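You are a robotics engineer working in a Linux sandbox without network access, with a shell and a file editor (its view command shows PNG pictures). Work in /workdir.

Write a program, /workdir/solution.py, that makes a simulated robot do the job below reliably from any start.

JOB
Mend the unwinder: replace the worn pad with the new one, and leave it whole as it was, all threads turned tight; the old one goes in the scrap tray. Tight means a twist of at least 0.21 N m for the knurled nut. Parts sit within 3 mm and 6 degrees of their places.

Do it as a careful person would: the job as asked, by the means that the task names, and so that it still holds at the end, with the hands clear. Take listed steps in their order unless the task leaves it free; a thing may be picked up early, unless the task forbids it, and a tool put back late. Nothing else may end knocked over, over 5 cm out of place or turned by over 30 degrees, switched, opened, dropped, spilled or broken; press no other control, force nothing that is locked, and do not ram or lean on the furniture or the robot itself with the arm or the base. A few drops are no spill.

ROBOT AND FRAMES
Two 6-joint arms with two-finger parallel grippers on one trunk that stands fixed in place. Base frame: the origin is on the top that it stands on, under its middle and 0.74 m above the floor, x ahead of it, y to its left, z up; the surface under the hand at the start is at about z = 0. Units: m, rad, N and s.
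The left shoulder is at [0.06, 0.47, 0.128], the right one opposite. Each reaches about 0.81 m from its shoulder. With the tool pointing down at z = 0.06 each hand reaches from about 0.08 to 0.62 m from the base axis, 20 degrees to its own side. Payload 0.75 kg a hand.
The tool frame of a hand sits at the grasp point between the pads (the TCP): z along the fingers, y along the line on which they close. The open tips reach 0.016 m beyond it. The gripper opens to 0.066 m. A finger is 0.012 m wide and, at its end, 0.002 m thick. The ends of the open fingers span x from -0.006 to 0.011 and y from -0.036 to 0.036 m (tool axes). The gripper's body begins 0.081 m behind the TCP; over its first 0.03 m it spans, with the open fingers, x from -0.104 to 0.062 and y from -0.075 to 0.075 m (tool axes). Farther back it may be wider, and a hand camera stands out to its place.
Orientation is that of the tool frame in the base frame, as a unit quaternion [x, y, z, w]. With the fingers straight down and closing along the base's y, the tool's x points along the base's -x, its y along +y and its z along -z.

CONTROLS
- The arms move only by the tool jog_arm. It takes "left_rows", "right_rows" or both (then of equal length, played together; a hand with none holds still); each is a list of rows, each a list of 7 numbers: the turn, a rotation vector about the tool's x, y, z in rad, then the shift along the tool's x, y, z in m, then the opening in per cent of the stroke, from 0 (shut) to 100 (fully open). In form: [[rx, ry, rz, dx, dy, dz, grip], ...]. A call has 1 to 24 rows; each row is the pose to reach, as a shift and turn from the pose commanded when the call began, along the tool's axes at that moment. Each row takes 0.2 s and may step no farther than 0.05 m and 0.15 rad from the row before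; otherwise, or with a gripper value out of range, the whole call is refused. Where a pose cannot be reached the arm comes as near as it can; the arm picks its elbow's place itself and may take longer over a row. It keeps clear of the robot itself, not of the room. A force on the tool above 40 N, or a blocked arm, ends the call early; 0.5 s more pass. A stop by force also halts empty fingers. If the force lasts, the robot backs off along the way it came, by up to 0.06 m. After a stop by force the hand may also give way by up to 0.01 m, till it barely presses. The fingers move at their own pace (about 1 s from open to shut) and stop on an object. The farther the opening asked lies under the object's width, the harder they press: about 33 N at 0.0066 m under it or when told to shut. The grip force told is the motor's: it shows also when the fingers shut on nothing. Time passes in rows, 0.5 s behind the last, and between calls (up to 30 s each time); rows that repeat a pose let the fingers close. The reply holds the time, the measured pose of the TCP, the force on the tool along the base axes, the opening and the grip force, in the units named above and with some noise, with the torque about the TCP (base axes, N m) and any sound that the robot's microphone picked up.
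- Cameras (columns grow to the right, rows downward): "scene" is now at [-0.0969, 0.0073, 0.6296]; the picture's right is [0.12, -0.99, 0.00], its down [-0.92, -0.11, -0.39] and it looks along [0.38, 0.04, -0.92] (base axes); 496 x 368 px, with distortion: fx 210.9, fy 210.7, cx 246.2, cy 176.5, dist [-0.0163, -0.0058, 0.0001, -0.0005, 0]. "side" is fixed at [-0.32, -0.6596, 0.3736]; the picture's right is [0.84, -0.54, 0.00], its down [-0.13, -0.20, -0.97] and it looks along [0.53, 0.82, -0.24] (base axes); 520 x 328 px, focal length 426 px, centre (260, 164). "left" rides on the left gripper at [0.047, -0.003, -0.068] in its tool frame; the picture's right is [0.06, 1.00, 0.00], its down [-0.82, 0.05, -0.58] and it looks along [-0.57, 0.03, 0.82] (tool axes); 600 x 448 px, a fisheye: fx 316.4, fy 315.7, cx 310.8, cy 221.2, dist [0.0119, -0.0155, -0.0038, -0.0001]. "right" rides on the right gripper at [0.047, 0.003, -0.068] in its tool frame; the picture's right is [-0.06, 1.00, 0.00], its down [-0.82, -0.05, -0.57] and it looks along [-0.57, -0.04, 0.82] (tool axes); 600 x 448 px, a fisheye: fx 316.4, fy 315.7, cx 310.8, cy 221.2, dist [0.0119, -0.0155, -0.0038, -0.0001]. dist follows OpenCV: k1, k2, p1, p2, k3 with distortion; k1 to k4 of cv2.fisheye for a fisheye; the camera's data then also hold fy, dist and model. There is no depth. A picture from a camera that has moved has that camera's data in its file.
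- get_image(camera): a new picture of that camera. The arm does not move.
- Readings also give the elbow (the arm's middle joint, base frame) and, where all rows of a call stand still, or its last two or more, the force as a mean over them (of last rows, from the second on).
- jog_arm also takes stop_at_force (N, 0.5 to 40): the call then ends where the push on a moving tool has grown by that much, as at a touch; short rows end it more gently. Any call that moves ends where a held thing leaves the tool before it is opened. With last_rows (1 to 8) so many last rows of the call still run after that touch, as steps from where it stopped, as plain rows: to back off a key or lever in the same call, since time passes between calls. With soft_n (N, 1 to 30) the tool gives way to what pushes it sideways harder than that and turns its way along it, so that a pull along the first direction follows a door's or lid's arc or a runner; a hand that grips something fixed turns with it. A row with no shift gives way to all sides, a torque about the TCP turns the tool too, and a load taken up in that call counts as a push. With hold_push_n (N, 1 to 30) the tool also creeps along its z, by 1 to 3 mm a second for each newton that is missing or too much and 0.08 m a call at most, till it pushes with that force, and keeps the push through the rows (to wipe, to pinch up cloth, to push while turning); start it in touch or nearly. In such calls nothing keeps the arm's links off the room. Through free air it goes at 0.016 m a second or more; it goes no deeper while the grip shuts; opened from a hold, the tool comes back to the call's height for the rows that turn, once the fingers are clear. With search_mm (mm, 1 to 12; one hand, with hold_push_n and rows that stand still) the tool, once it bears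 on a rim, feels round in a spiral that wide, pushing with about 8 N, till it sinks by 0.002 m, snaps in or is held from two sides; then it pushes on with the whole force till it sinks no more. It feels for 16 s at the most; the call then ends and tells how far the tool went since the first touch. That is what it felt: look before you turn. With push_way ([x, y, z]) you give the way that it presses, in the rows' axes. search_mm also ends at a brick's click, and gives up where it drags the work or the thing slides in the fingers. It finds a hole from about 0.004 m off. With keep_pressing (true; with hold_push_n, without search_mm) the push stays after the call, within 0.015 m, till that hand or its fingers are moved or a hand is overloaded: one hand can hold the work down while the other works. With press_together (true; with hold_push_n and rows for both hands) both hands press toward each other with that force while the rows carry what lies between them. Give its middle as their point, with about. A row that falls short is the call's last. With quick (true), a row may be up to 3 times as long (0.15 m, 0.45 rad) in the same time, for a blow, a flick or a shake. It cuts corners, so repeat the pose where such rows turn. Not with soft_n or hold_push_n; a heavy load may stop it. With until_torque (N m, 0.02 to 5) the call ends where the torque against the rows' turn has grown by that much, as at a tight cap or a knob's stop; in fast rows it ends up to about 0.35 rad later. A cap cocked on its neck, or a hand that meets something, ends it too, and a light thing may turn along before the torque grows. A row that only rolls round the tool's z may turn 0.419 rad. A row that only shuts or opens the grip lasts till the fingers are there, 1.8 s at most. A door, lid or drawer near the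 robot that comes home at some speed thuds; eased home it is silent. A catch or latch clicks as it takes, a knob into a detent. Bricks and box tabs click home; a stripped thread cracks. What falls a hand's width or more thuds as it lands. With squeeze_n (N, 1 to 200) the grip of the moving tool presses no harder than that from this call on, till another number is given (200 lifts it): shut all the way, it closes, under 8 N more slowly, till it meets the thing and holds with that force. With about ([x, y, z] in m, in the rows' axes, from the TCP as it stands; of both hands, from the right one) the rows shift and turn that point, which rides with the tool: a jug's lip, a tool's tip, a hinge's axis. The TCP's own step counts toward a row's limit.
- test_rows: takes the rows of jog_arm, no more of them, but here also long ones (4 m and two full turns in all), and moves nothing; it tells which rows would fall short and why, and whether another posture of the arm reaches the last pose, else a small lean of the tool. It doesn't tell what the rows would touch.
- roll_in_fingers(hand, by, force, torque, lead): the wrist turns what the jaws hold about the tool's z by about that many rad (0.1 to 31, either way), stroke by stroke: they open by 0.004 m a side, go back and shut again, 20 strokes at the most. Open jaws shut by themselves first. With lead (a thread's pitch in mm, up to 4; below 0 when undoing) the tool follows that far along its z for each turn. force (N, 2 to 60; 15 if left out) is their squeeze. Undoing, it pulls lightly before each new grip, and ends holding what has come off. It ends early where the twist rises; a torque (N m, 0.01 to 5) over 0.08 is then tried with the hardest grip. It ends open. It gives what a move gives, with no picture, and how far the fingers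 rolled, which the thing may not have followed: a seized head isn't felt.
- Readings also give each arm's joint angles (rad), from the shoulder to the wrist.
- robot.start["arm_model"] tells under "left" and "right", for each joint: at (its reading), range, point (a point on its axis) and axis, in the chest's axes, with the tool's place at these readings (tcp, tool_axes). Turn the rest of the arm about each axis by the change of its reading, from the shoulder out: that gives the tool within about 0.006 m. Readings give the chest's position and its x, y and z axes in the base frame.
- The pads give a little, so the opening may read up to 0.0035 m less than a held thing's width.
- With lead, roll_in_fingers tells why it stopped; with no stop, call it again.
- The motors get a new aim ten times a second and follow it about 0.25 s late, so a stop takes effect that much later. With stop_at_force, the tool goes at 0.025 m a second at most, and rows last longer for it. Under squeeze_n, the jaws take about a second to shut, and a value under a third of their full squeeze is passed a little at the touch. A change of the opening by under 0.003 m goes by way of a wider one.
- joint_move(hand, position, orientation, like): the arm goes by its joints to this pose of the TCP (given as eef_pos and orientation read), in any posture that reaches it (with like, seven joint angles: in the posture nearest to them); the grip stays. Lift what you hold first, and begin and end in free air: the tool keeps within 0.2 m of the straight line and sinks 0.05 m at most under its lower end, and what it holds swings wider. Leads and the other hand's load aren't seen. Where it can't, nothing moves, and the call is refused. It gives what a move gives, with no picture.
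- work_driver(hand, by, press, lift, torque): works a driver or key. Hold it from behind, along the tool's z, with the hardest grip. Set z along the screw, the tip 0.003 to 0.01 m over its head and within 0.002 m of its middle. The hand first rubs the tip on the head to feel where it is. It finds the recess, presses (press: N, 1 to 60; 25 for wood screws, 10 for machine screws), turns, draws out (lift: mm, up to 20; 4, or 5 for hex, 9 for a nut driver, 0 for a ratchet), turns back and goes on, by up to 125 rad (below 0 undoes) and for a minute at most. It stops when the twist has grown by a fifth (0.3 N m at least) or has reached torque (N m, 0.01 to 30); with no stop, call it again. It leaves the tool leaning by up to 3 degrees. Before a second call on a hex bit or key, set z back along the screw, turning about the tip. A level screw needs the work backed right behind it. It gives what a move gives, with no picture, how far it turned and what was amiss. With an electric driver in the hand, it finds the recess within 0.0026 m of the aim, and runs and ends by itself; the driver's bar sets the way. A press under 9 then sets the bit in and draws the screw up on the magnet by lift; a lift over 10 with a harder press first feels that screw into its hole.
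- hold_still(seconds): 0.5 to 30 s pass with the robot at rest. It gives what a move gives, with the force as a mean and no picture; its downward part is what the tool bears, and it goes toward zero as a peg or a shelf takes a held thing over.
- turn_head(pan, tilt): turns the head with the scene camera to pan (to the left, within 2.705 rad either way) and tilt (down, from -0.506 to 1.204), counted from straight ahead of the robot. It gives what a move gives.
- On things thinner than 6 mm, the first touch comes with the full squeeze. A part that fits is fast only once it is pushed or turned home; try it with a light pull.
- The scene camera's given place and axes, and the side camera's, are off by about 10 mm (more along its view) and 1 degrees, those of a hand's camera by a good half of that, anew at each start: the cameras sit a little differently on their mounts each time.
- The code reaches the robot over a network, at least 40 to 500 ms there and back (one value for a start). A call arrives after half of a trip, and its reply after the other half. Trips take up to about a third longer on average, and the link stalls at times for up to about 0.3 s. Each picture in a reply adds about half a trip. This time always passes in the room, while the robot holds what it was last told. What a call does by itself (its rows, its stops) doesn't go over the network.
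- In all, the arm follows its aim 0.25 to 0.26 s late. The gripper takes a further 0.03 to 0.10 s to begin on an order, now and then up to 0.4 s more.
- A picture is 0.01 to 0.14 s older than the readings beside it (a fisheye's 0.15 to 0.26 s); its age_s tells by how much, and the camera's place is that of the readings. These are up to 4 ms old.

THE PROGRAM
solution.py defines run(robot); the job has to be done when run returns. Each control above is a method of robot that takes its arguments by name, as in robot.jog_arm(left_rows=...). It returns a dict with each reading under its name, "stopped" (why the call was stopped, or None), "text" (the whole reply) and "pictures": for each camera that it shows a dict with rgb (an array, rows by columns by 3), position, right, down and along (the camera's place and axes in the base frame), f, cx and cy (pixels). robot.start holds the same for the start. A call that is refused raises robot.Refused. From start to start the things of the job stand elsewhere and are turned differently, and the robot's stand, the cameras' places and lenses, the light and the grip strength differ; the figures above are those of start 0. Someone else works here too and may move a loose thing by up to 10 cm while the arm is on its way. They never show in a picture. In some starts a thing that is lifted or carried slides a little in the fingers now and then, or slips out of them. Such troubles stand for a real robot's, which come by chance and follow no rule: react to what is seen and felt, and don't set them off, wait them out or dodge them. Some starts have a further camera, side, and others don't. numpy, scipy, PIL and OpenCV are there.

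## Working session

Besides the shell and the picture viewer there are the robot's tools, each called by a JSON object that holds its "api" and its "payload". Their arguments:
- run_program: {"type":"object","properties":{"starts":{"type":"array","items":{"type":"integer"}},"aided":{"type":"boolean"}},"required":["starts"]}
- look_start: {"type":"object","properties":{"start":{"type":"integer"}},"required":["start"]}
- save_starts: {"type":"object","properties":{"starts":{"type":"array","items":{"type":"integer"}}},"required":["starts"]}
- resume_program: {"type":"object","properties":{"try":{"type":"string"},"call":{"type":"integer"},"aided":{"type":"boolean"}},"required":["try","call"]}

Start 0 reads:
t: 0.0
left_eef_pos: [0.3472, 0.305, 0.2835]
left_orientation: [0.001, 1.0, 0.004, -0.009]
left_wrist_force: [0.3, -0.8, 0.5]
left_moment: [-0.01, 0.05, -0.01]
left_opening: 0.066
left_grip_force: 0.0
left_joint angles: [0.522, -0.066, 0.0, 1.463, 0.002, 1.765, 0.518]
left_elbow: [0.0948, 0.4498, 0.4314]
right_eef_pos: [0.2799, -0.0677, 0.2812]
right_orientation: [-0.005, 1.0, -0.009, -0.005]
right_wrist_force: [0.1, 0.4, 0.2]
right_moment: [-0.03, 0.01, -0.03]
right_opening: 0.0659
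right_grip_force: 0.0
right_joint angles: [1.07, 0.443, 0.0, 0.761, 0.002, 1.958, 1.061]
right_elbow: [0.1481, -0.309, 0.3723]
chest position: [-0.0001, 0.0001, 0.1281]
chest axes: [[1.0, 0.0004, 0.0], [-0.0004, 1.0, 0.0], [0.0, 0.0, 1.0]]
head pan, tilt: [0.115, 1.175]
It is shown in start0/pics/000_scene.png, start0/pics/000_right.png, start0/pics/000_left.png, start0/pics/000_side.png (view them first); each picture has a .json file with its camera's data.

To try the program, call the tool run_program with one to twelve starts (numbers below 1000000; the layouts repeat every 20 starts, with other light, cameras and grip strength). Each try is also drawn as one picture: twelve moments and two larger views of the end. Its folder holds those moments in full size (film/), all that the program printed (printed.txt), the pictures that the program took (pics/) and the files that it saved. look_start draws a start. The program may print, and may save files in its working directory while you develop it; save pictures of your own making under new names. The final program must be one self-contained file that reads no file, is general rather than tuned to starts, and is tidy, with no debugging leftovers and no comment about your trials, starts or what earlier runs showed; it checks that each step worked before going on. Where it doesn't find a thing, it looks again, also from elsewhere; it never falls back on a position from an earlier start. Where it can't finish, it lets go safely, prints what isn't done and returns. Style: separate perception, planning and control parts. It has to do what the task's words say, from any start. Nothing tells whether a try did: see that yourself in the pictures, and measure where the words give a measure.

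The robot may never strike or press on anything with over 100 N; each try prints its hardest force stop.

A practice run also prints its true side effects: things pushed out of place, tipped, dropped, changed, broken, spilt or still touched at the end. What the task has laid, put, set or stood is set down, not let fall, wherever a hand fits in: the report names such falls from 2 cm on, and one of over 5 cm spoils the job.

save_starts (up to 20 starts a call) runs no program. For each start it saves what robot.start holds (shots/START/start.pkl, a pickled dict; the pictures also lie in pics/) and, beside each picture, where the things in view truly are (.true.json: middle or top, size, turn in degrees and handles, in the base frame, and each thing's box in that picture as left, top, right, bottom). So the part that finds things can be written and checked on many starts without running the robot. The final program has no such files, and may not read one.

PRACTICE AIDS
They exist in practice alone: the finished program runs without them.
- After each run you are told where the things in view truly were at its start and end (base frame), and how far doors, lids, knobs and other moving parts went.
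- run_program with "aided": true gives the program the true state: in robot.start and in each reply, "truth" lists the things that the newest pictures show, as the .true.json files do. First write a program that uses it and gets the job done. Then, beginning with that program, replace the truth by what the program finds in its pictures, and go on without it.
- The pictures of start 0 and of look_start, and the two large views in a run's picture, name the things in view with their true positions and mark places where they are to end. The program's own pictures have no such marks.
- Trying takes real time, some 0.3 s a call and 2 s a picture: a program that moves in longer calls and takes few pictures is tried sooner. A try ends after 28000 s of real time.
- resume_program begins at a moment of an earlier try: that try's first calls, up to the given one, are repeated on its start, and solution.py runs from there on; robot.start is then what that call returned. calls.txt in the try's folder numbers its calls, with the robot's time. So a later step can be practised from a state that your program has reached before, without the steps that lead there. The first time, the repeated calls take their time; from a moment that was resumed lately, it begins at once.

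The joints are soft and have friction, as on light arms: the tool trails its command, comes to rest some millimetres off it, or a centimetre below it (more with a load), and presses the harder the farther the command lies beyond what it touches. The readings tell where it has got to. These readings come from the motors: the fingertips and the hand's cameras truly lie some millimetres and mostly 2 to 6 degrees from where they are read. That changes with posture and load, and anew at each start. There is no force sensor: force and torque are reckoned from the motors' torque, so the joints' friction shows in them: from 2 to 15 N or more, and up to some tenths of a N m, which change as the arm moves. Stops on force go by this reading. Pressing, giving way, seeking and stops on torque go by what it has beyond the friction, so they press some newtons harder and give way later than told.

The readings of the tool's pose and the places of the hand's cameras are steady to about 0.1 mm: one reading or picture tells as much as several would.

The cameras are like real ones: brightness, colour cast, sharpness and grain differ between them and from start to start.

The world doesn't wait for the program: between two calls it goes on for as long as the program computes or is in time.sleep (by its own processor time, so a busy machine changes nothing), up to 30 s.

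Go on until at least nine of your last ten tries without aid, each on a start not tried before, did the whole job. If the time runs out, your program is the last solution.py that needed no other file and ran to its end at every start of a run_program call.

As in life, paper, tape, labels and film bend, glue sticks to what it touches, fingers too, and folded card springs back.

```bash
cd /workdir; ls -laR . | head -50; for f in start0/pics/*.json; do echo $f; cat $f; echo; done; nproc; free -g; python3 -c "import cv2, numpy, scipy; print(cv2.__version__, numpy.__version__, scipy.__version__)"
```

```text
.:
total 16
drwxr-xr-x  4 agent agent 4096 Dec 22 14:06 .
drwxr-xr-x 22 root  root  4096 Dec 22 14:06 ..
drwxr-xr-x  2 agent agent 4096 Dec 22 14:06 pics
drwxr-xr-x  3 agent agent 4096 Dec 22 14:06 start0

./pics:
total 8
drwxr-xr-x 2 agent agent 4096 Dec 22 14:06 .
drwxr-xr-x 4 agent agent 4096 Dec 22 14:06 ..

./start0:
total 12
drwxr-xr-x 3 agent agent 4096 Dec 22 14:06 .
drwxr-xr-x 4 agent agent 4096 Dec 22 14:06 ..
drwxr-xr-x 2 agent agent 4096 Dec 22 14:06 pics

./start0/pics:
total 1136
drwxr-xr-x 2 agent agent   4096 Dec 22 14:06 .
drwxr-xr-x 3 agent agent   4096 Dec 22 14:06 ..
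-rw-r--r-- 1 agent agent    276 Jan  1  1970 000_left.json
-rw-r--r-- 1 agent agent 299858 Jan  1  1970 000_left.png
-rw-r--r-- 1 agent agent    279 Jan  1  1970 000_right.json
-rw-r--r-- 1 agent agent 350534 Jan  1  1970 000_right.png
-rw-r--r-- 1 agent agent    279 Jan  1  1970 000_scene.json
-rw-r--r-- 1 agent agent 246180 Jan  1  1970 000_scene.png
-rw-r--r-- 1 agent agent    197 Jan  1  1970 000_side.json
-rw-r--r-- 1 agent agent 232495 Jan  1  1970 000_side.png
start0/pics/000_left.json
{"position": [0.3017, 0.3013, 0.3524], "right": [-0.0596, 0.9982, 0.0111], "down": [0.8262, 0.0431, 0.5616], "along": [0.5601, 0.0426, -0.8274], "f": 316.4, "cx": 310.8, "cy": 221.2, "fy": 315.7, "dist": [0.0119, -0.0155, -0.0038, -0.0001], "model": "fisheye", "age_s": 0.194}
start0/pics/000_right.json
{"position": [0.2331, -0.0635, 0.3507], "right": [0.0486, 0.9987, -0.0172], "down": [0.8236, -0.0302, 0.5664], "along": [0.5651, -0.0416, -0.8239], "f": 316.4, "cx": 310.8, "cy": 221.2, "fy": 315.7, "dist": [0.0119, -0.0155, -0.0038, -0.0001], "model": "fisheye", "age_s": 0.204}
start0/pics/000_scene.json
{"position": [-0.0969, 0.0073, 0.6296], "right": [0.1161, -0.9932, 0.0], "down": [-0.9166, -0.1071, -0.3852], "along": [0.3826, 0.0447, -0.9228], "f": 210.9, "cx": 246.2, "cy": 176.5, "fy": 210.7, "dist": [-0.0163, -0.0058, 0.0001, -0.0005, 0], "model": "radial", "age_s": 0.035}
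start0/pics/000_side.json
{"position": [-0.32, -0.6596, 0.3736], "right": [0.8414, -0.5403, 0.0], "down": [-0.1275, -0.1986, -0.9717], "along": [0.5251, 0.8177, -0.236], "f": 425.5, "cx": 260.0, "cy": 164.0, "age_s": 0.033}
2
               total        used        free      shared  buff/cache   available
Mem:               3           0           3           0           0           3
Swap:              0           0           0
4.12.0 2.3.5 1.16.1
```

View /workdir/start0/pics/000_scene.png

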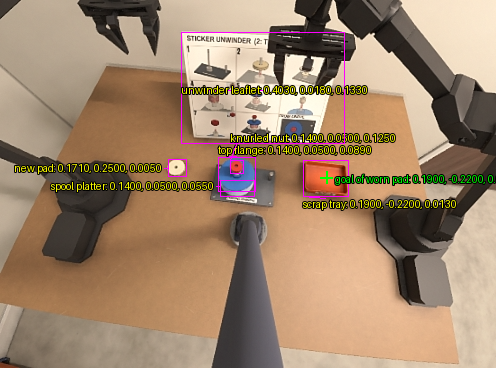

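View /workdir/start0/pics/000_right.png

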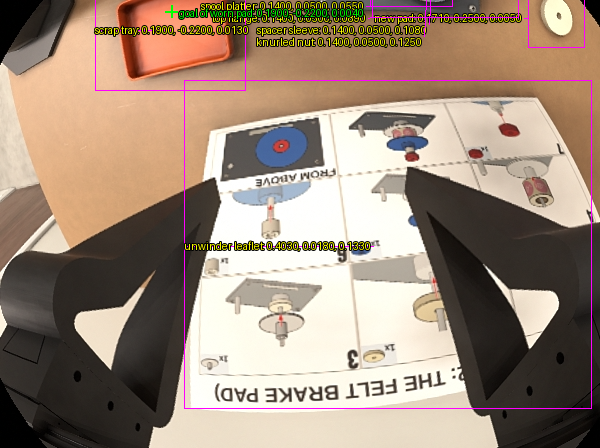

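View /workdir/start0/pics/000_left.png

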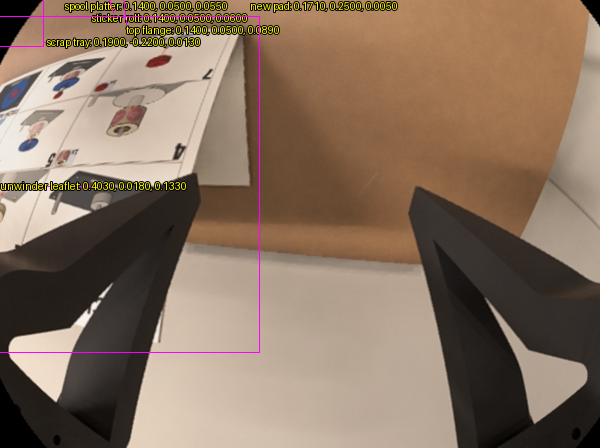

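View /workdir/start0/pics/000_side.png

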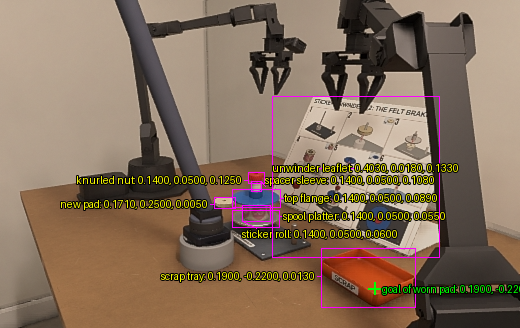

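{"api": "save_starts", "payload": {"starts": [0,1,2,3,4,5,6,7,8,9,10,11,12,13,14,15,16,17,18,19]}}

```text
shots/0: start.pkl, pics/000_scene.true.json, pics/000_right.true.json, pics/000_left.true.json, pics/000_side.true.json
shots/1: start.pkl, pics/000_scene.true.json, pics/000_right.true.json, pics/000_left.true.json, pics/000_side.true.json
shots/2: start.pkl, pics/000_scene.true.json, pics/000_right.true.json, pics/000_left.true.json, pics/000_side.true.json
shots/3: start.pkl, pics/000_scene.true.json, pics/000_right.true.json, pics/000_left.true.json, pics/000_side.true.json
shots/4: start.pkl, pics/000_scene.true.json, pics/000_right.true.json, pics/000_left.true.json, pics/000_side.true.json
shots/5: start.pkl, pics/000_scene.true.json, pics/000_right.true.json, pics/000_left.true.json, pics/000_side.true.json
shots/6: start.pkl, pics/000_scene.true.json, pics/000_right.true.json, pics/000_left.true.json, pics/000_side.true.json
shots/7: start.pkl, pics/000_scene.true.json, pics/000_right.true.json, pics/000_left.true.json, pics/000_side.true.json
shots/8: start.pkl, pics/000_scene.true.json, pics/000_right.true.json, pics/000_left.true.json, pics/000_side.true.json
shots/9: start.pkl, pics/000_scene.true.json, pics/000_right.true.json, pics/000_left.true.json, pics/000_side.true.json
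shots/10: start.pkl, pics/000_scene.true.json, pics/000_right.true.json, pics/000_left.true.json, pics/000_side.true.json
shots/11: start.pkl, pics/000_scene.true.json, pics/000_right.true.json, pics/000_left.true.json, pics/000_side.true.json
shots/12: start.pkl, pics/000_scene.true.json, pics/000_right.true.json, pics/000_left.true.json, pics/000_side.true.json
shots/13: start.pkl, pics/000_scene.true.json, pics/000_right.true.json, pics/000_left.true.json, pics/000_side.true.json
shots/14: start.pkl, pics/000_scene.true.json, pics/000_right.true.json, pics/000_left.true.json, pics/000_side.true.json
shots/15: start.pkl, pics/000_scene.true.json, pics/000_right.true.json, pics/000_left.true.json, pics/000_side.true.json
shots/16: start.pkl, pics/000_scene.true.json, pics/000_right.true.json, pics/000_left.true.json, pics/000_side.true.json
shots/17: start.pkl, pics/000_scene.true.json, pics/000_right.true.json, pics/000_left.true.json, pics/000_side.true.json
shots/18: start.pkl, pics/000_scene.true.json, pics/000_right.true.json, pics/000_left.true.json, pics/000_side.true.json
shots/19: start.pkl, pics/000_scene.true.json, pics/000_right.true.json, pics/000_left.true.json, pics/000_side.true.json
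```

```bash
cd /workdir; ls shots/0 shots/0/pics; cat shots/0/pics/000_scene.true.json; echo; cat shots/0/pics/000_side.true.json; python3 -c "
import pickle
s=pickle.load(open('shots/0/start.pkl','rb'))
for k,v in s.items():
    if k!='pictures': print(k,':',v)
print({c:{k:(v.shape if k=='rgb' else v) for k,v in p.items()} for c,p in s['pictures'].items()})
"
```

```text
shots/0:
pics
start.pkl

shots/0/pics:
000_left.json
000_left.png
000_left.true.json
000_right.json
000_right.png
000_right.true.json
000_scene.json
000_scene.png
000_scene.true.json
000_side.json
000_side.png
000_side.true.json
{"time_s": 0.0, "things": [{"name": "new pad", "centre": [0.171, 0.25, 0.005], "size": [0.054, 0.054, 0.01], "yaw": 139.0, "tilt": 0, "foot_top_z": [0.0, 0.01], "box": [168, 159, 186, 176]}, {"name": "spool platter", "centre": [0.14, 0.05, 0.055], "size": [0.1, 0.1, 0.038], "yaw": -90.0, "tilt": 0, "foot_top_z": [0.036, 0.074], "box": [220, 180, 254, 196]}, {"name": "sticker roll", "centre": [0.14, 0.05, 0.06], "size": [0.058, 0.058, 0.04], "yaw": -90.0, "tilt": 0, "foot_top_z": [0.04, 0.08]}, {"name": "top flange", "centre": [0.14, 0.05, 0.089], "size": [0.1, 0.1, 0.019], "yaw": -90.0, "tilt": 0, "foot_top_z": [0.08, 0.099], "box": [218, 157, 255, 191]}, {"name": "spacer sleeve", "centre": [0.14, 0.05, 0.108], "size": [0.021, 0.02, 0.018], "yaw": -90.0, "tilt": 0, "foot_top_z": [0.099, 0.117]}, {"name": "knurled nut", "centre": [0.14, 0.05, 0.125], "size": [0.031, 0.031, 0.017], "yaw": -90.0, "tilt": 0, "foot_top_z": [0.117, 0.134], "box": [230, 160, 243, 173]}, {"name": "pad tray", "top": [0.19, -0.22, 0.004], "size": [0.124, 0.094], "yaw": -90.0}, {"name": "unwinder leaflet", "centre": [0.403, 0.018, 0.133], "size": [0.42, 0.193, 0.265], "yaw": -86.0, "tilt": 0, "foot_top_z":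 [0.0, 0.265], "box": [181, 32, 344, 143]}, {"name": "scrap tray", "centre": [0.19, -0.22, 0.013], "size": [0.13, 0.1, 0.025], "yaw": -90.0, "tilt": 0, "foot_top_z": [0.0, 0.025], "box": [303, 160, 348, 196]}]}
{"time_s": 0.0, "things": [{"name": "new pad", "centre": [0.171, 0.25, 0.005], "size": [0.054, 0.054, 0.01], "yaw": 139.0, "tilt": 0, "foot_top_z": [0.0, 0.01], "box": [214, 197, 235, 208]}, {"name": "spool platter", "centre": [0.14, 0.05, 0.055], "size": [0.1, 0.1, 0.038], "yaw": -90.0, "tilt": 0, "foot_top_z": [0.036, 0.074], "box": [232, 210, 279, 227]}, {"name": "sticker roll", "centre": [0.14, 0.05, 0.06], "size": [0.058, 0.058, 0.04], "yaw": -90.0, "tilt": 0, "foot_top_z": [0.04, 0.08], "box": [242, 205, 270, 221]}, {"name": "top flange", "centre": [0.14, 0.05, 0.089], "size": [0.1, 0.1, 0.019], "yaw": -90.0, "tilt": 0, "foot_top_z": [0.08, 0.099], "box": [232, 189, 280, 207]}, {"name": "spacer sleeve", "centre": [0.14, 0.05, 0.108], "size": [0.021, 0.02, 0.018], "yaw": -90.0, "tilt": 0, "foot_top_z": [0.099, 0.117], "box": [251, 181, 261, 191]}, {"name": "knurled nut", "centre": [0.14, 0.05, 0.125], "size": [0.031, 0.031, 0.017], "yaw": -90.0, "tilt": 0, "foot_top_z": [0.117, 0.134], "box": [248, 172, 264, 183]}, {"name": "pad tray", "top": [0.19, -0.22, 0.004], "size": [0.124, 0.094], "yaw": -90.0}, {"name": "unwinder leaflet", "centre": [0.403, 0.018, 0.133], "size": [0.42, 0.193, 0.265], "yaw": -86.0, "tilt": 0, "foot_top_z": [0.0, 0.265], "box": [272, 96, 439, 257]}, {"name": "scrap tray", "centre": [0.19, -0.22, 0.013], "size": [0.13, 0.1, 0.025], "yaw": -90.0, "tilt": 0, "foot_top_z": [0.0, 0.025], "box": [321, 248, 415, 307]}]}stopped : None
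text : t: 0.0
left_eef_pos: [0.3472, 0.305, 0.2835]
left_orientation: [0.001, 1.0, 0.004, -0.009]
left_wrist_force: [0.3, -0.8, 0.5]
left_moment: [-0.01, 0.05, -0.01]
left_opening: 0.066
left_grip_force: 0.0
left_joint angles: [0.522, -0.066, 0.0, 1.463, 0.002, 1.765, 0.518]
left_elbow: [0.0948, 0.4498, 0.4314]
right_eef_pos: [0.2799, -0.0677, 0.2812]
right_orientation: [-0.005, 1.0, -0.009, -0.005]
right_wrist_force: [0.1, 0.4, 0.2]
right_moment: [-0.03, 0.01, -0.03]
right_opening: 0.0659
right_grip_force: 0.0
right_joint angles: [1.07, 0.443, 0.0, 0.761, 0.002, 1.958, 1.061]
right_elbow: [0.1481, -0.309, 0.3723]
chest position: [-0.0001, 0.0001, 0.1281]
chest axes: [[1.0, 0.0004, 0.0], [-0.0004, 1.0, 0.0], [0.0, 0.0, 1.0]]
head pan, tilt: [0.115, 1.175]
t : 0.0
left_eef_pos : [0.3472, 0.305, 0.2835]
left_orientation : [0.001, 1.0, 0.004, -0.009]
left_wrist_force : [0.3, -0.8, 0.5]
left_moment : [-0.01, 0.05, -0.01]
left_opening : 0.066
left_grip_force : 0.0
left_joint angles : [0.522, -0.066, 0.0, 1.463, 0.002, 1.765, 0.518]
left_elbow : [0.0948, 0.4498, 0.4314]
right_eef_pos : [0.2799, -0.0677, 0.2812]
right_orientation : [-0.005, 1.0, -0.009, -0.005]
right_wrist_force : [0.1, 0.4, 0.2]
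right_moment : [-0.03, 0.01, -0.03]
right_opening : 0.0659
right_grip_force : 0.0
right_joint angles : [1.07, 0.443, 0.0, 0.761, 0.002, 1.958, 1.061]
right_elbow : [0.1481, -0.309, 0.3723]
chest position : [-0.0001, 0.0001, 0.1281]
chest axes : [[1.0, 0.0004, 0.0], [-0.0004, 1.0, 0.0], [0.0, 0.0, 1.0]]
head pan, tilt : [0.115, 1.175]
arm_model : {'left': {'at': [0.52116, -0.0658, 0.0, 1.46293, 0.00122, 1.764, 0.51836], 'range': [[-3.05433, 3.05433], [-1.81514, 1.22173], [0.0, 0.0], [0.03491, 3.10669], [-3.05433, 3.05433], [-1.8326, 2.19911], [-3.05433, 3.05433]], 'point': [[0.06, 0.47, -0.048], [0.06, 0.47, 0.0], [0.06, 0.47, 0.0], [0.0944, 0.4502, 0.3033], [0.2653, 0.3522, 0.3379], [0.3507, 0.3032, 0.3552], [0.3489, 0.3041, 0.2504]], 'axis': [[0.0, 0.0, -1.0], [0.4978, 0.8673, 0.0], [0.0, 0.0, 0.0], [0.4978, 0.8673, 0.0], [-0.8542, 0.4903, -0.1729], [0.498, 0.8672, -0.0012], [0.0174, -0.0087, 0.9998]], 'slides': [False, False, False, False, False, False, False], 'tcp': [0.3473, 0.3049, 0.1555], 'tool_axes': [[-0.9999, 0.0021, 0.0167], [0.0022, 1.0, 0.0087], [-0.0166, 0.0087, -0.9998]]}, 'right': {'at': [1.06989, 0.44366, 0.0, 0.76061, 0.00175, 1.95896, 1.06046], 'range': [[-3.05433, 3.05433], [-1.81514, 1.22173], [0.0, 0.0], [0.03491, 3.10669], [-3.05433, 3.05433], [-1.8326, 2.19911], [-3.05433, 3.05433]], 'point': [[0.06, -0.47, -0.048], [0.06, -0.47, 0.0], [0.06, -0.47, 0.0], [0.1477, -0.3099, 0.2454], [0.2373, -0.1461, 0.3171], [0.2822, -0.0642, 0.353], [0.2809, -0.0661, 0.2482]], 'axis': [[0.0, 0.0, 1.0], [-0.8772, 0.4802, 0.0], [0.0, 0.0, 0.0], [-0.8772, 0.4802, 0.0], [0.4483, 0.8189, 0.3584], [-0.8775, 0.4797, 0.0016], [-0.0117, -0.0181, -0.9998]], 'slides': [False, False, False, False, False, False, False], 'tcp': [0.2799, -0.0678, 0.1533], 'tool_axes': [[-0.9999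, -0.0093, 0.0111], [-0.0095, 0.9998, -0.018], [-0.011, -0.0181, -0.9998]]}}
{'scene': {'position': array([-0.0969,  0.0073,  0.6296]), 'right': array([ 0.1161, -0.9932,  0.    ]), 'down': array([-0.9166, -0.1071, -0.3852]), 'along': array([ 0.3826,  0.0447, -0.9228]), 'f': 210.9, 'cx': 246.2, 'cy': 176.5, 'fy': 210.7, 'dist': array([-0.0163, -0.0058,  0.0001, -0.0005,  0.    ]), 'model': 'radial', 'age_s': 0.035, 'rgb': (368, 496, 3)}, 'right': {'position': array([ 0.2331, -0.0635,  0.3507]), 'right': array([ 0.0486,  0.9987, -0.0172]), 'down': array([ 0.8236, -0.0302,  0.5664]), 'along': array([ 0.5651, -0.0416, -0.8239]), 'f': 316.4, 'cx': 310.8, 'cy': 221.2, 'fy': 315.7, 'dist': array([ 0.0119, -0.0155, -0.0038, -0.0001]), 'model': 'fisheye', 'age_s': 0.204, 'rgb': (448, 600, 3)}, 'left': {'position': array([0.3017, 0.3013, 0.3524]), 'right': array([-0.0596,  0.9982,  0.0111]), 'down': array([0.8262, 0.0431, 0.5616]), 'along': array([ 0.5601,  0.0426, -0.8274]), 'f': 316.4, 'cx': 310.8, 'cy': 221.2, 'fy': 315.7, 'dist': array([ 0.0119, -0.0155, -0.0038, -0.0001]), 'model': 'fisheye', 'age_s': 0.194, 'rgb': (448, 600, 3)}, 'side': {'position': array([-0.32  , -0.6596,  0.3736]), 'right': array([ 0.8414, -0.5403,  0.    ]), 'down': array([-0.1275, -0.1986, -0.9717]), 'along': array([ 0.5251,  0.8177, -0.236 ]), 'f': 425.5, 'cx': 260.0, 'cy': 164.0, 'age_s': 0.033, 'rgb': (328, 520, 3)}}
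```

```bash
cd /workdir; mkdir -p tools view; cat > tools/summ.py <<'E'
import json,pickle,sys,glob,numpy as np,cv2
ims=[]
for s in range(20):
    th={}
    for f in glob.glob(f'shots/{s}/pics/*.true.json'):
        for t in json.load(open(f))['things']: th[t['name']]=t
    st=pickle.load(open(f'shots/{s}/start.pkl','rb'))
    print('---',s,list(st['pictures']),st['left_eef_pos'],st['right_eef_pos'],st['head pan, tilt'], st['chest position'])
    for n,t in th.items():
        print('    ',n,t.get('centre',t.get('top')),t['size'],t['yaw'],t.get('foot_top_z'))
    ims.append(st['pictures']['scene']['rgb'])
print(set(i.shape for i in ims))
ims=[cv2.resize(i,(496,368)) for i in ims]
for k in range(2):
    g=np.vstack([np.hstack(ims[k*12+r*4:k*12+r*4+4]) for r in range(3 if k==0 else 2)])
    cv2.imwrite(f'view/scenes{k}.png',g[...,::-1])
E
python3 tools/summ.py
```

```text
--- 0 ['scene', 'right', 'left', 'side'] [0.3472, 0.305, 0.2835] [0.2799, -0.0677, 0.2812] [0.115, 1.175] [-0.0001, 0.0001, 0.1281]
     new pad [0.171, 0.25, 0.005] [0.054, 0.054, 0.01] 139.0 [0.0, 0.01]
     spool platter [0.14, 0.05, 0.055] [0.1, 0.1, 0.038] -90.0 [0.036, 0.074]
     sticker roll [0.14, 0.05, 0.06] [0.058, 0.058, 0.04] -90.0 [0.04, 0.08]
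     top flange [0.14, 0.05, 0.089] [0.1, 0.1, 0.019] -90.0 [0.08, 0.099]
     spacer sleeve [0.14, 0.05, 0.108] [0.021, 0.02, 0.018] -90.0 [0.099, 0.117]
     knurled nut [0.14, 0.05, 0.125] [0.031, 0.031, 0.017] -90.0 [0.117, 0.134]
     pad tray [0.19, -0.22, 0.004] [0.124, 0.094] -90.0 None
     unwinder leaflet [0.403, 0.018, 0.133] [0.42, 0.193, 0.265] -86.0 [0.0, 0.265]
     scrap tray [0.19, -0.22, 0.013] [0.13, 0.1, 0.025] -90.0 [0.0, 0.025]
--- 1 ['scene', 'right', 'left', 'side'] [0.274, 0.2252, 0.332] [0.3005, -0.4705, 0.3237] [-0.105, 1.201] [0.0, -0.0001, 0.1281]
     new pad [0.131, 0.257, 0.005] [0.054, 0.054, 0.01] 63.0 [0.0, 0.01]
     spool platter [0.14, 0.05, 0.055] [0.1, 0.1, 0.038] -90.0 [0.036, 0.074]
     sticker roll [0.14, 0.05, 0.06] [0.058, 0.058, 0.04] -90.0 [0.04, 0.08]
     top flange [0.14, 0.05, 0.089] [0.1, 0.1, 0.019] -90.0 [0.08, 0.099]
     spacer sleeve [0.14, 0.05, 0.108] [0.021, 0.02, 0.018] -90.0 [0.099, 0.117]
     knurled nut [0.14, 0.05, 0.125] [0.031, 0.031, 0.017] -90.0 [0.117, 0.134]
     pad tray [0.19, -0.22, 0.004] [0.124, 0.094] -90.0 None
     unwinder leaflet [0.396, 0.11, 0.133] [0.42, 0.193, 0.265] -101.0 [0.0, 0.265]
     scrap tray [0.19, -0.22, 0.013] [0.13, 0.1, 0.025] -90.0 [0.0, 0.025]
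--- 2 ['scene', 'right', 'left', 'side'] [0.3141, 0.1632, 0.2829] [0.2664, -0.1114, 0.2822] [-0.143, 1.11] [-0.0001, -0.0001, 0.128]
     new pad [0.202, 0.152, 0.005] [0.054, 0.054, 0.01] -43.0 [0.0, 0.01]
     spool platter [0.24, 0.05, 0.055] [0.1, 0.1, 0.038] -90.0 [0.036, 0.074]
     sticker roll [0.24, 0.05, 0.06] [0.058, 0.058, 0.04] -90.0 [0.04, 0.08]
     top flange [0.24, 0.05, 0.089] [0.1, 0.1, 0.019] -90.0 [0.08, 0.099]
     spacer sleeve [0.24, 0.05, 0.108] [0.021, 0.02, 0.018] -90.0 [0.099, 0.117]
     knurled nut [0.24, 0.05, 0.125] [0.031, 0.031, 0.017] -90.0 [0.117, 0.134]
     pad tray [0.29, -0.22, 0.004] [0.124, 0.094] -90.0 None
     scrap tray [0.29, -0.22, 0.013] [0.13, 0.1, 0.025] -90.0 [0.0, 0.025]
     unwinder leaflet [0.54, 0.121, 0.133] [0.42, 0.193, 0.265] -96.0 [0.0, 0.265]
--- 3 ['scene', 'right', 'left', 'side'] [0.3958, 0.472, 0.2768] [0.3859, -0.3622, 0.2837] [-0.368, 1.189] [0.0002, -0.0001, 0.1277]
     new pad [0.069, 0.153, 0.005] [0.054, 0.054, 0.01] -99.0 [0.0, 0.01]
     spool platter [0.14, -0.05, 0.055] [0.1, 0.1, 0.038] -90.0 [0.036, 0.074]
     sticker roll [0.14, -0.05, 0.06] [0.058, 0.058, 0.04] -90.0 [0.04, 0.08]
     top flange [0.14, -0.05, 0.089] [0.1, 0.1, 0.019] -90.0 [0.08, 0.099]
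     spacer sleeve [0.14, -0.05, 0.108] [0.021, 0.02, 0.018] -90.0 [0.099, 0.117]
     knurled nut [0.14, -0.05, 0.125] [0.031, 0.031, 0.017] -90.0 [0.117, 0.134]
     pad tray [0.19, -0.32, 0.004] [0.124, 0.094] -90.0 None
     scrap tray [0.19, -0.32, 0.013] [0.13, 0.1, 0.025] -90.0 [0.0, 0.025]
--- 4 ['scene', 'right', 'left', 'side'] [0.2709, 0.1019, 0.2816] [0.3121, -0.1658, 0.2821] [-0.38, 1.007] [-0.0001, 0.0, 0.1281]
     new pad [0.464, 0.012, 0.005] [0.054, 0.054, 0.01] -64.0 [0.0, 0.01]
     spool platter [0.34, 0.05, 0.055] [0.1, 0.1, 0.038] -90.0 [0.036, 0.074]
     sticker roll [0.34, 0.05, 0.06] [0.058, 0.058, 0.04] -90.0 [0.04, 0.08]
     top flange [0.34, 0.05, 0.089] [0.1, 0.1, 0.019] -90.0 [0.08, 0.099]
     spacer sleeve [0.34, 0.05, 0.108] [0.021, 0.02, 0.018] -90.0 [0.099, 0.117]
     knurled nut [0.34, 0.05, 0.125] [0.031, 0.031, 0.017] -90.0 [0.117, 0.134]
     pad tray [0.39, -0.22, 0.004] [0.124, 0.094] -90.0 None
     scrap tray [0.39, -0.22, 0.013] [0.13, 0.1, 0.025] -90.0 [0.0, 0.025]
     unwinder leaflet [0.636, 0.125, 0.133] [0.42, 0.193, 0.265] -94.0 [0.0, 0.265]
--- 5 ['scene', 'right', 'left', 'side'] [0.3187, 0.1532, 0.2823] [0.2675, -0.1084, 0.3111] [-0.066, 1.004] [0.0, -0.0001, 0.1279]
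     new pad [0.13, 0.196, 0.005] [0.054, 0.054, 0.01] -162.0 [0.0, 0.01]
     spool platter [0.24, 0.05, 0.055] [0.1, 0.1, 0.038] -90.0 [0.036, 0.074]
     sticker roll [0.24, 0.05, 0.06] [0.058, 0.058, 0.04] -90.0 [0.04, 0.08]
     top flange [0.24, 0.05, 0.089] [0.1, 0.1, 0.019] -90.0 [0.08, 0.099]
     spacer sleeve [0.24, 0.05, 0.108] [0.021, 0.02, 0.018] -90.0 [0.099, 0.117]
     knurled nut [0.24, 0.05, 0.125] [0.031, 0.031, 0.017] -90.0 [0.117, 0.134]
     pad tray [0.29, -0.22, 0.004] [0.124, 0.094] -90.0 None
     unwinder leaflet [0.469, 0.193, 0.133] [0.42, 0.193, 0.265] -72.0 [0.0, 0.265]
     scrap tray [0.29, -0.22, 0.013] [0.13, 0.1, 0.025] -90.0 [0.0, 0.025]
--- 6 ['scene', 'right', 'left', 'side'] [0.3171, 0.1569, 0.282] [0.2697, -0.1017, 0.2822] [0.017, 0.915] [0.0001, -0.0001, 0.1282]
     new pad [0.142, 0.178, 0.005] [0.054, 0.054, 0.01] -79.0 [0.0, 0.01]
     spool platter [0.34, 0.05, 0.055] [0.1, 0.1, 0.038] -90.0 [0.036, 0.074]
     sticker roll [0.34, 0.05, 0.06] [0.058, 0.058, 0.04] -90.0 [0.04, 0.08]
     top flange [0.34, 0.05, 0.089] [0.1, 0.1, 0.019] -90.0 [0.08, 0.099]
     spacer sleeve [0.34, 0.05, 0.108] [0.021, 0.02, 0.018] -90.0 [0.099, 0.117]
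     knurled nut [0.34, 0.05, 0.125] [0.031, 0.031, 0.017] -90.0 [0.117, 0.134]
     pad tray [0.39, -0.22, 0.004] [0.124, 0.094] -90.0 None
     scrap tray [0.39, -0.22, 0.013] [0.13, 0.1, 0.025] -90.0 [0.0, 0.025]
     unwinder leaflet [0.619, 0.112, 0.133] [0.42, 0.193, 0.265] -94.0 [0.0, 0.265]
--- 7 ['scene', 'right', 'left', 'side'] [0.2815, 0.0625, 0.2814] [0.2767, -0.2212, 0.3097] [-0.239, 1.1] [-0.0, 0.0, 0.1279]
     new pad [0.133, 0.128, 0.005] [0.054, 0.054, 0.01] -119.0 [0.0, 0.01]
     spool platter [0.14, 0.0, 0.055] [0.1, 0.1, 0.038] -90.0 [0.036, 0.074]
     sticker roll [0.14, 0.0, 0.06] [0.058, 0.058, 0.04] -90.0 [0.04, 0.08]
     top flange [0.14, 0.0, 0.089] [0.1, 0.1, 0.019] -90.0 [0.08, 0.099]
     spacer sleeve [0.14, 0.0, 0.108] [0.021, 0.02, 0.018] -90.0 [0.099, 0.117]
     knurled nut [0.14, 0.0, 0.125] [0.031, 0.031, 0.017] -90.0 [0.117, 0.134]
     pad tray [0.19, -0.27, 0.004] [0.124, 0.094] -90.0 None
     unwinder leaflet [0.397, 0.17, 0.133] [0.42, 0.193, 0.265] -105.0 [0.0, 0.265]
     scrap tray [0.19, -0.27, 0.013] [0.13, 0.1, 0.025] -90.0 [0.0, 0.025]
--- 8 ['scene', 'right', 'left', 'side'] [0.3958, 0.4718, 0.2774] [0.3935, -0.4451, 0.2839] [0.021, 1.052] [0.0001, 0.0001, 0.1281]
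     new pad [0.081, 0.166, 0.005] [0.054, 0.054, 0.01] -27.0 [0.0, 0.01]
     spool platter [0.14, -0.05, 0.055] [0.1, 0.1, 0.038] -90.0 [0.036, 0.074]
     sticker roll [0.14, -0.05, 0.06] [0.058, 0.058, 0.04] -90.0 [0.04, 0.08]
     top flange [0.14, -0.05, 0.089] [0.1, 0.1, 0.019] -90.0 [0.08, 0.099]
     spacer sleeve [0.14, -0.05, 0.108] [0.021, 0.02, 0.018] -90.0 [0.099, 0.117]
     knurled nut [0.14, -0.05, 0.125] [0.031, 0.031, 0.017] -90.0 [0.117, 0.134]
     pad tray [0.19, -0.32, 0.004] [0.124, 0.094] -90.0 None
     scrap tray [0.19, -0.32, 0.013] [0.13, 0.1, 0.025] -90.0 [0.0, 0.025]
--- 9 ['scene', 'right', 'left', 'side'] [0.295, 0.1964, 0.3119] [0.2795, -0.0699, 0.2816] [0.065, 1.094] [-0.0, 0.0, 0.1279]
     new pad [0.14, 0.209, 0.005] [0.054, 0.054, 0.01] 131.0 [0.0, 0.01]
     spool platter [0.24, 0.05, 0.055] [0.1, 0.1, 0.038] -90.0 [0.036, 0.074]
     sticker roll [0.24, 0.05, 0.06] [0.058, 0.058, 0.04] -90.0 [0.04, 0.08]
     top flange [0.24, 0.05, 0.089] [0.1, 0.1, 0.019] -90.0 [0.08, 0.099]
     spacer sleeve [0.24, 0.05, 0.108] [0.021, 0.02, 0.018] -90.0 [0.099, 0.117]
     knurled nut [0.24, 0.05, 0.125] [0.031, 0.031, 0.017] -90.0 [0.117, 0.134]
     pad tray [0.29, -0.22, 0.004] [0.124, 0.094] -90.0 None
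     unwinder leaflet [0.5, 0.05, 0.133] [0.42, 0.193, 0.265] -83.0 [0.0, 0.265]
     scrap tray [0.29, -0.22, 0.013] [0.13, 0.1, 0.025] -90.0 [0.0, 0.025]
--- 10 ['scene', 'right', 'left', 'side'] [0.3206, 0.149, 0.282] [0.2699, -0.1012, 0.2818] [0.213, 1.138] [-0.0, 0.0, 0.128]
     new pad [0.128, 0.22, 0.005] [0.054, 0.054, 0.01] 93.0 [0.0, 0.01]
     spool platter [0.24, 0.05, 0.055] [0.1, 0.1, 0.038] -90.0 [0.036, 0.074]
     sticker roll [0.24, 0.05, 0.06] [0.058, 0.058, 0.04] -90.0 [0.04, 0.08]
     top flange [0.24, 0.05, 0.089] [0.1, 0.1, 0.019] -90.0 [0.08, 0.099]
     spacer sleeve [0.24, 0.05, 0.108] [0.021, 0.02, 0.018] -90.0 [0.099, 0.117]
     knurled nut [0.24, 0.05, 0.125] [0.031, 0.031, 0.017] -90.0 [0.117, 0.134]
     pad tray [0.29, -0.22, 0.004] [0.124, 0.094] -90.0 None
     unwinder leaflet [0.495, 0.186, 0.133] [0.42, 0.193, 0.265] -81.0 [0.0, 0.265]
     scrap tray [0.29, -0.22, 0.013] [0.13, 0.1, 0.025] -90.0 [0.0, 0.025]
--- 11 ['scene', 'right', 'left', 'side'] [0.2949, 0.1963, 0.2836] [0.2836, -0.0488, 0.2813] [0.075, 1.065] [-0.0002, -0.0001, 0.1279]
     new pad [0.095, 0.258, 0.005] [0.054, 0.054, 0.01] 84.0 [0.0, 0.01]
     spool platter [0.14, 0.05, 0.055] [0.1, 0.1, 0.038] -90.0 [0.036, 0.074]
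     sticker roll [0.14, 0.05, 0.06] [0.058, 0.058, 0.04] -90.0 [0.04, 0.08]
     top flange [0.14, 0.05, 0.089] [0.1, 0.1, 0.019] -90.0 [0.08, 0.099]
     spacer sleeve [0.14, 0.05, 0.108] [0.021, 0.02, 0.018] -90.0 [0.099, 0.117]
     knurled nut [0.14, 0.05, 0.125] [0.031, 0.031, 0.017] -90.0 [0.117, 0.134]
     pad tray [0.19, -0.22, 0.004] [0.124, 0.094] -90.0 None
     unwinder leaflet [0.442, 0.175, 0.133] [0.42, 0.193, 0.265] -96.0 [0.0, 0.265]
     scrap tray [0.19, -0.22, 0.013] [0.13, 0.1, 0.025] -90.0 [0.0, 0.025]
--- 12 ['scene', 'right', 'left', 'side'] [0.3189, 0.1526, 0.2817] [0.2699, -0.1007, 0.2818] [-0.175, 1.147] [0.0001, -0.0, 0.128]
     new pad [0.189, 0.238, 0.005] [0.054, 0.054, 0.01] -89.0 [0.0, 0.01]
     spool platter [0.19, 0.0, 0.055] [0.1, 0.1, 0.038] -90.0 [0.036, 0.074]
     sticker roll [0.19, 0.0, 0.06] [0.058, 0.058, 0.04] -90.0 [0.04, 0.08]
     top flange [0.19, 0.0, 0.089] [0.1, 0.1, 0.019] -90.0 [0.08, 0.099]
     spacer sleeve [0.19, 0.0, 0.108] [0.021, 0.02, 0.018] -90.0 [0.099, 0.117]
     knurled nut [0.19, 0.0, 0.125] [0.031, 0.031, 0.017] -90.0 [0.117, 0.134]
     pad tray [0.24, -0.27, 0.004] [0.124, 0.094] -90.0 None
     unwinder leaflet [0.481, 0.059, 0.133] [0.42, 0.193, 0.265] -86.0 [0.0, 0.265]
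     scrap tray [0.24, -0.27, 0.013] [0.13, 0.1, 0.025] -90.0 [0.0, 0.025]
--- 13 ['scene', 'right', 'left', 'side'] [0.3154, 0.1605, 0.2826] [0.2783, -0.0739, 0.2818] [0.045, 1.155] [0.0, -0.0, 0.1278]
     new pad [0.033, 0.165, 0.005] [0.054, 0.054, 0.01] 26.0 [0.0, 0.01]
     spool platter [0.24, 0.05, 0.055] [0.1, 0.1, 0.038] -90.0 [0.036, 0.074]
     sticker roll [0.24, 0.05, 0.06] [0.058, 0.058, 0.04] -90.0 [0.04, 0.08]
     top flange [0.24, 0.05, 0.089] [0.1, 0.1, 0.019] -90.0 [0.08, 0.099]
     spacer sleeve [0.24, 0.05, 0.108] [0.021, 0.02, 0.018] -90.0 [0.099, 0.117]
     knurled nut [0.24, 0.05, 0.125] [0.031, 0.031, 0.017] -90.0 [0.117, 0.134]
     pad tray [0.29, -0.22, 0.004] [0.124, 0.094] -90.0 None
     unwinder leaflet [0.497, 0.151, 0.133] [0.42, 0.193, 0.265] -106.0 [0.0, 0.265]
     scrap tray [0.29, -0.22, 0.013] [0.13, 0.1, 0.025] -90.0 [0.0, 0.025]
--- 14 ['scene', 'right', 'left', 'side'] [0.3333, 0.2531, 0.2826] [0.2753, -0.0838, 0.2821] [-0.216, 1.201] [0.0, -0.0001, 0.1282]
     new pad [0.104, 0.179, 0.005] [0.054, 0.054, 0.01] -51.0 [0.0, 0.01]
     spool platter [0.14, 0.05, 0.055] [0.1, 0.1, 0.038] -90.0 [0.036, 0.074]
     sticker roll [0.14, 0.05, 0.06] [0.058, 0.058, 0.04] -90.0 [0.04, 0.08]
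     top flange [0.14, 0.05, 0.089] [0.1, 0.1, 0.019] -90.0 [0.08, 0.099]
     spacer sleeve [0.14, 0.05, 0.108] [0.021, 0.02, 0.018] -90.0 [0.099, 0.117]
     knurled nut [0.14, 0.05, 0.125] [0.031, 0.031, 0.017] -90.0 [0.117, 0.134]
     pad tray [0.19, -0.22, 0.004] [0.124, 0.094] -90.0 None
     unwinder leaflet [0.355, 0.21, 0.133] [0.42, 0.193, 0.265] -94.0 [0.0, 0.265]
     scrap tray [0.19, -0.22, 0.013] [0.13, 0.1, 0.025] -90.0 [0.0, 0.025]
--- 15 ['scene', 'right', 'left', 'side'] [0.322, 0.1464, 0.282] [0.2643, -0.1161, 0.3102] [0.019, 0.958] [-0.0, -0.0002, 0.1278]
     new pad [0.282, 0.169, 0.005] [0.054, 0.054, 0.01] 85.0 [0.0, 0.01]
     spool platter [0.34, 0.05, 0.055] [0.1, 0.1, 0.038] -90.0 [0.036, 0.074]
     sticker roll [0.34, 0.05, 0.06] [0.058, 0.058, 0.04] -90.0 [0.04, 0.08]
     top flange [0.34, 0.05, 0.089] [0.1, 0.1, 0.019] -90.0 [0.08, 0.099]
     spacer sleeve [0.34, 0.05, 0.108] [0.021, 0.02, 0.018] -90.0 [0.099, 0.117]
     knurled nut [0.34, 0.05, 0.125] [0.031, 0.031, 0.017] -90.0 [0.117, 0.134]
     pad tray [0.39, -0.22, 0.004] [0.124, 0.094] -90.0 None
     unwinder leaflet [0.605, 0.163, 0.133] [0.42, 0.193, 0.265] -100.0 [0.0, 0.265]
     scrap tray [0.39, -0.22, 0.013] [0.13, 0.1, 0.025] -90.0 [0.0, 0.025]
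--- 16 ['scene', 'right', 'left', 'side'] [0.3194, 0.1533, 0.2822] [0.2688, -0.1033, 0.2823] [0.267, 0.937] [-0.0001, 0.0001, 0.128]
     new pad [0.175, 0.139, 0.005] [0.054, 0.054, 0.01] -52.0 [0.0, 0.01]
     spool platter [0.34, 0.05, 0.055] [0.1, 0.1, 0.038] -90.0 [0.036, 0.074]
     sticker roll [0.34, 0.05, 0.06] [0.058, 0.058, 0.04] -90.0 [0.04, 0.08]
     top flange [0.34, 0.05, 0.089] [0.1, 0.1, 0.019] -90.0 [0.08, 0.099]
     spacer sleeve [0.34, 0.05, 0.108] [0.021, 0.02, 0.018] -90.0 [0.099, 0.117]
     knurled nut [0.34, 0.05, 0.125] [0.031, 0.031, 0.017] -90.0 [0.117, 0.134]
     pad tray [0.39, -0.22, 0.004] [0.124, 0.094] -90.0 None
     unwinder leaflet [0.516, 0.123, 0.133] [0.42, 0.193, 0.265] -94.0 [0.0, 0.265]
     scrap tray [0.39, -0.22, 0.013] [0.13, 0.1, 0.025] -90.0 [0.0, 0.025]
--- 17 ['scene', 'right', 'left', 'side'] [0.3293, 0.2589, 0.2832] [0.274, -0.0878, 0.2819] [0.082, 1.121] [0.0, -0.0002, 0.1279]
     new pad [0.152, 0.191, 0.005] [0.054, 0.054, 0.01] 129.0 [0.0, 0.01]
     spool platter [0.14, 0.05, 0.055] [0.1, 0.1, 0.038] -90.0 [0.036, 0.074]
     sticker roll [0.14, 0.05, 0.06] [0.058, 0.058, 0.04] -90.0 [0.04, 0.08]
     top flange [0.14, 0.05, 0.089] [0.1, 0.1, 0.019] -90.0 [0.08, 0.099]
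     spacer sleeve [0.14, 0.05, 0.108] [0.021, 0.02, 0.018] -90.0 [0.099, 0.117]
     knurled nut [0.14, 0.05, 0.125] [0.031, 0.031, 0.017] -90.0 [0.117, 0.134]
     pad tray [0.19, -0.22, 0.004] [0.124, 0.094] -90.0 None
     unwinder leaflet [0.438, -0.024, 0.133] [0.42, 0.193, 0.265] -80.0 [0.0, 0.265]
     scrap tray [0.19, -0.22, 0.013] [0.13, 0.1, 0.025] -90.0 [0.0, 0.025]
--- 18 ['scene', 'right', 'left', 'side'] [0.3139, 0.1628, 0.282] [0.2751, -0.0859, 0.2816] [-0.311, 1.201] [-0.0001, 0.0, 0.128]
     new pad [0.149, 0.061, 0.005] [0.054, 0.054, 0.01] -139.0 [0.0, 0.01]
     spool platter [0.24, 0.05, 0.055] [0.1, 0.1, 0.038] -90.0 [0.036, 0.074]
     sticker roll [0.24, 0.05, 0.06] [0.058, 0.058, 0.04] -90.0 [0.04, 0.08]
     top flange [0.24, 0.05, 0.089] [0.1, 0.1, 0.019] -90.0 [0.08, 0.099]
     spacer sleeve [0.24, 0.05, 0.108] [0.021, 0.02, 0.018] -90.0 [0.099, 0.117]
     knurled nut [0.24, 0.05, 0.125] [0.031, 0.031, 0.017] -90.0 [0.117, 0.134]
     pad tray [0.29, -0.22, 0.004] [0.124, 0.094] -90.0 None
     unwinder leaflet [0.489, 0.046, 0.133] [0.42, 0.193, 0.265] -80.0 [0.0, 0.265]
     scrap tray [0.29, -0.22, 0.013] [0.13, 0.1, 0.025] -90.0 [0.0, 0.025]
--- 19 ['scene', 'right', 'left', 'side'] [0.2778, 0.078, 0.2812] [0.2854, -0.209, 0.2833] [-0.028, 1.002] [0.0001, 0.0001, 0.1281]
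     new pad [0.171, 0.131, 0.005] [0.054, 0.054, 0.01] -106.0 [0.0, 0.01]
     spool platter [0.19, 0.0, 0.055] [0.1, 0.1, 0.038] -90.0 [0.036, 0.074]
     sticker roll [0.19, 0.0, 0.06] [0.058, 0.058, 0.04] -90.0 [0.04, 0.08]
     top flange [0.19, 0.0, 0.089] [0.1, 0.1, 0.019] -90.0 [0.08, 0.099]
     spacer sleeve [0.19, 0.0, 0.108] [0.021, 0.02, 0.018] -90.0 [0.099, 0.117]
     knurled nut [0.19, 0.0, 0.125] [0.031, 0.031, 0.017] -90.0 [0.117, 0.134]
     pad tray [0.24, -0.27, 0.004] [0.124, 0.094] -90.0 None
     unwinder leaflet [0.474, 0.011, 0.133] [0.42, 0.193, 0.265] -96.0 [0.0, 0.265]
     scrap tray [0.24, -0.27, 0.013] [0.13, 0.1, 0.025] -90.0 [0.0, 0.025]
{(368, 496, 3)}
```

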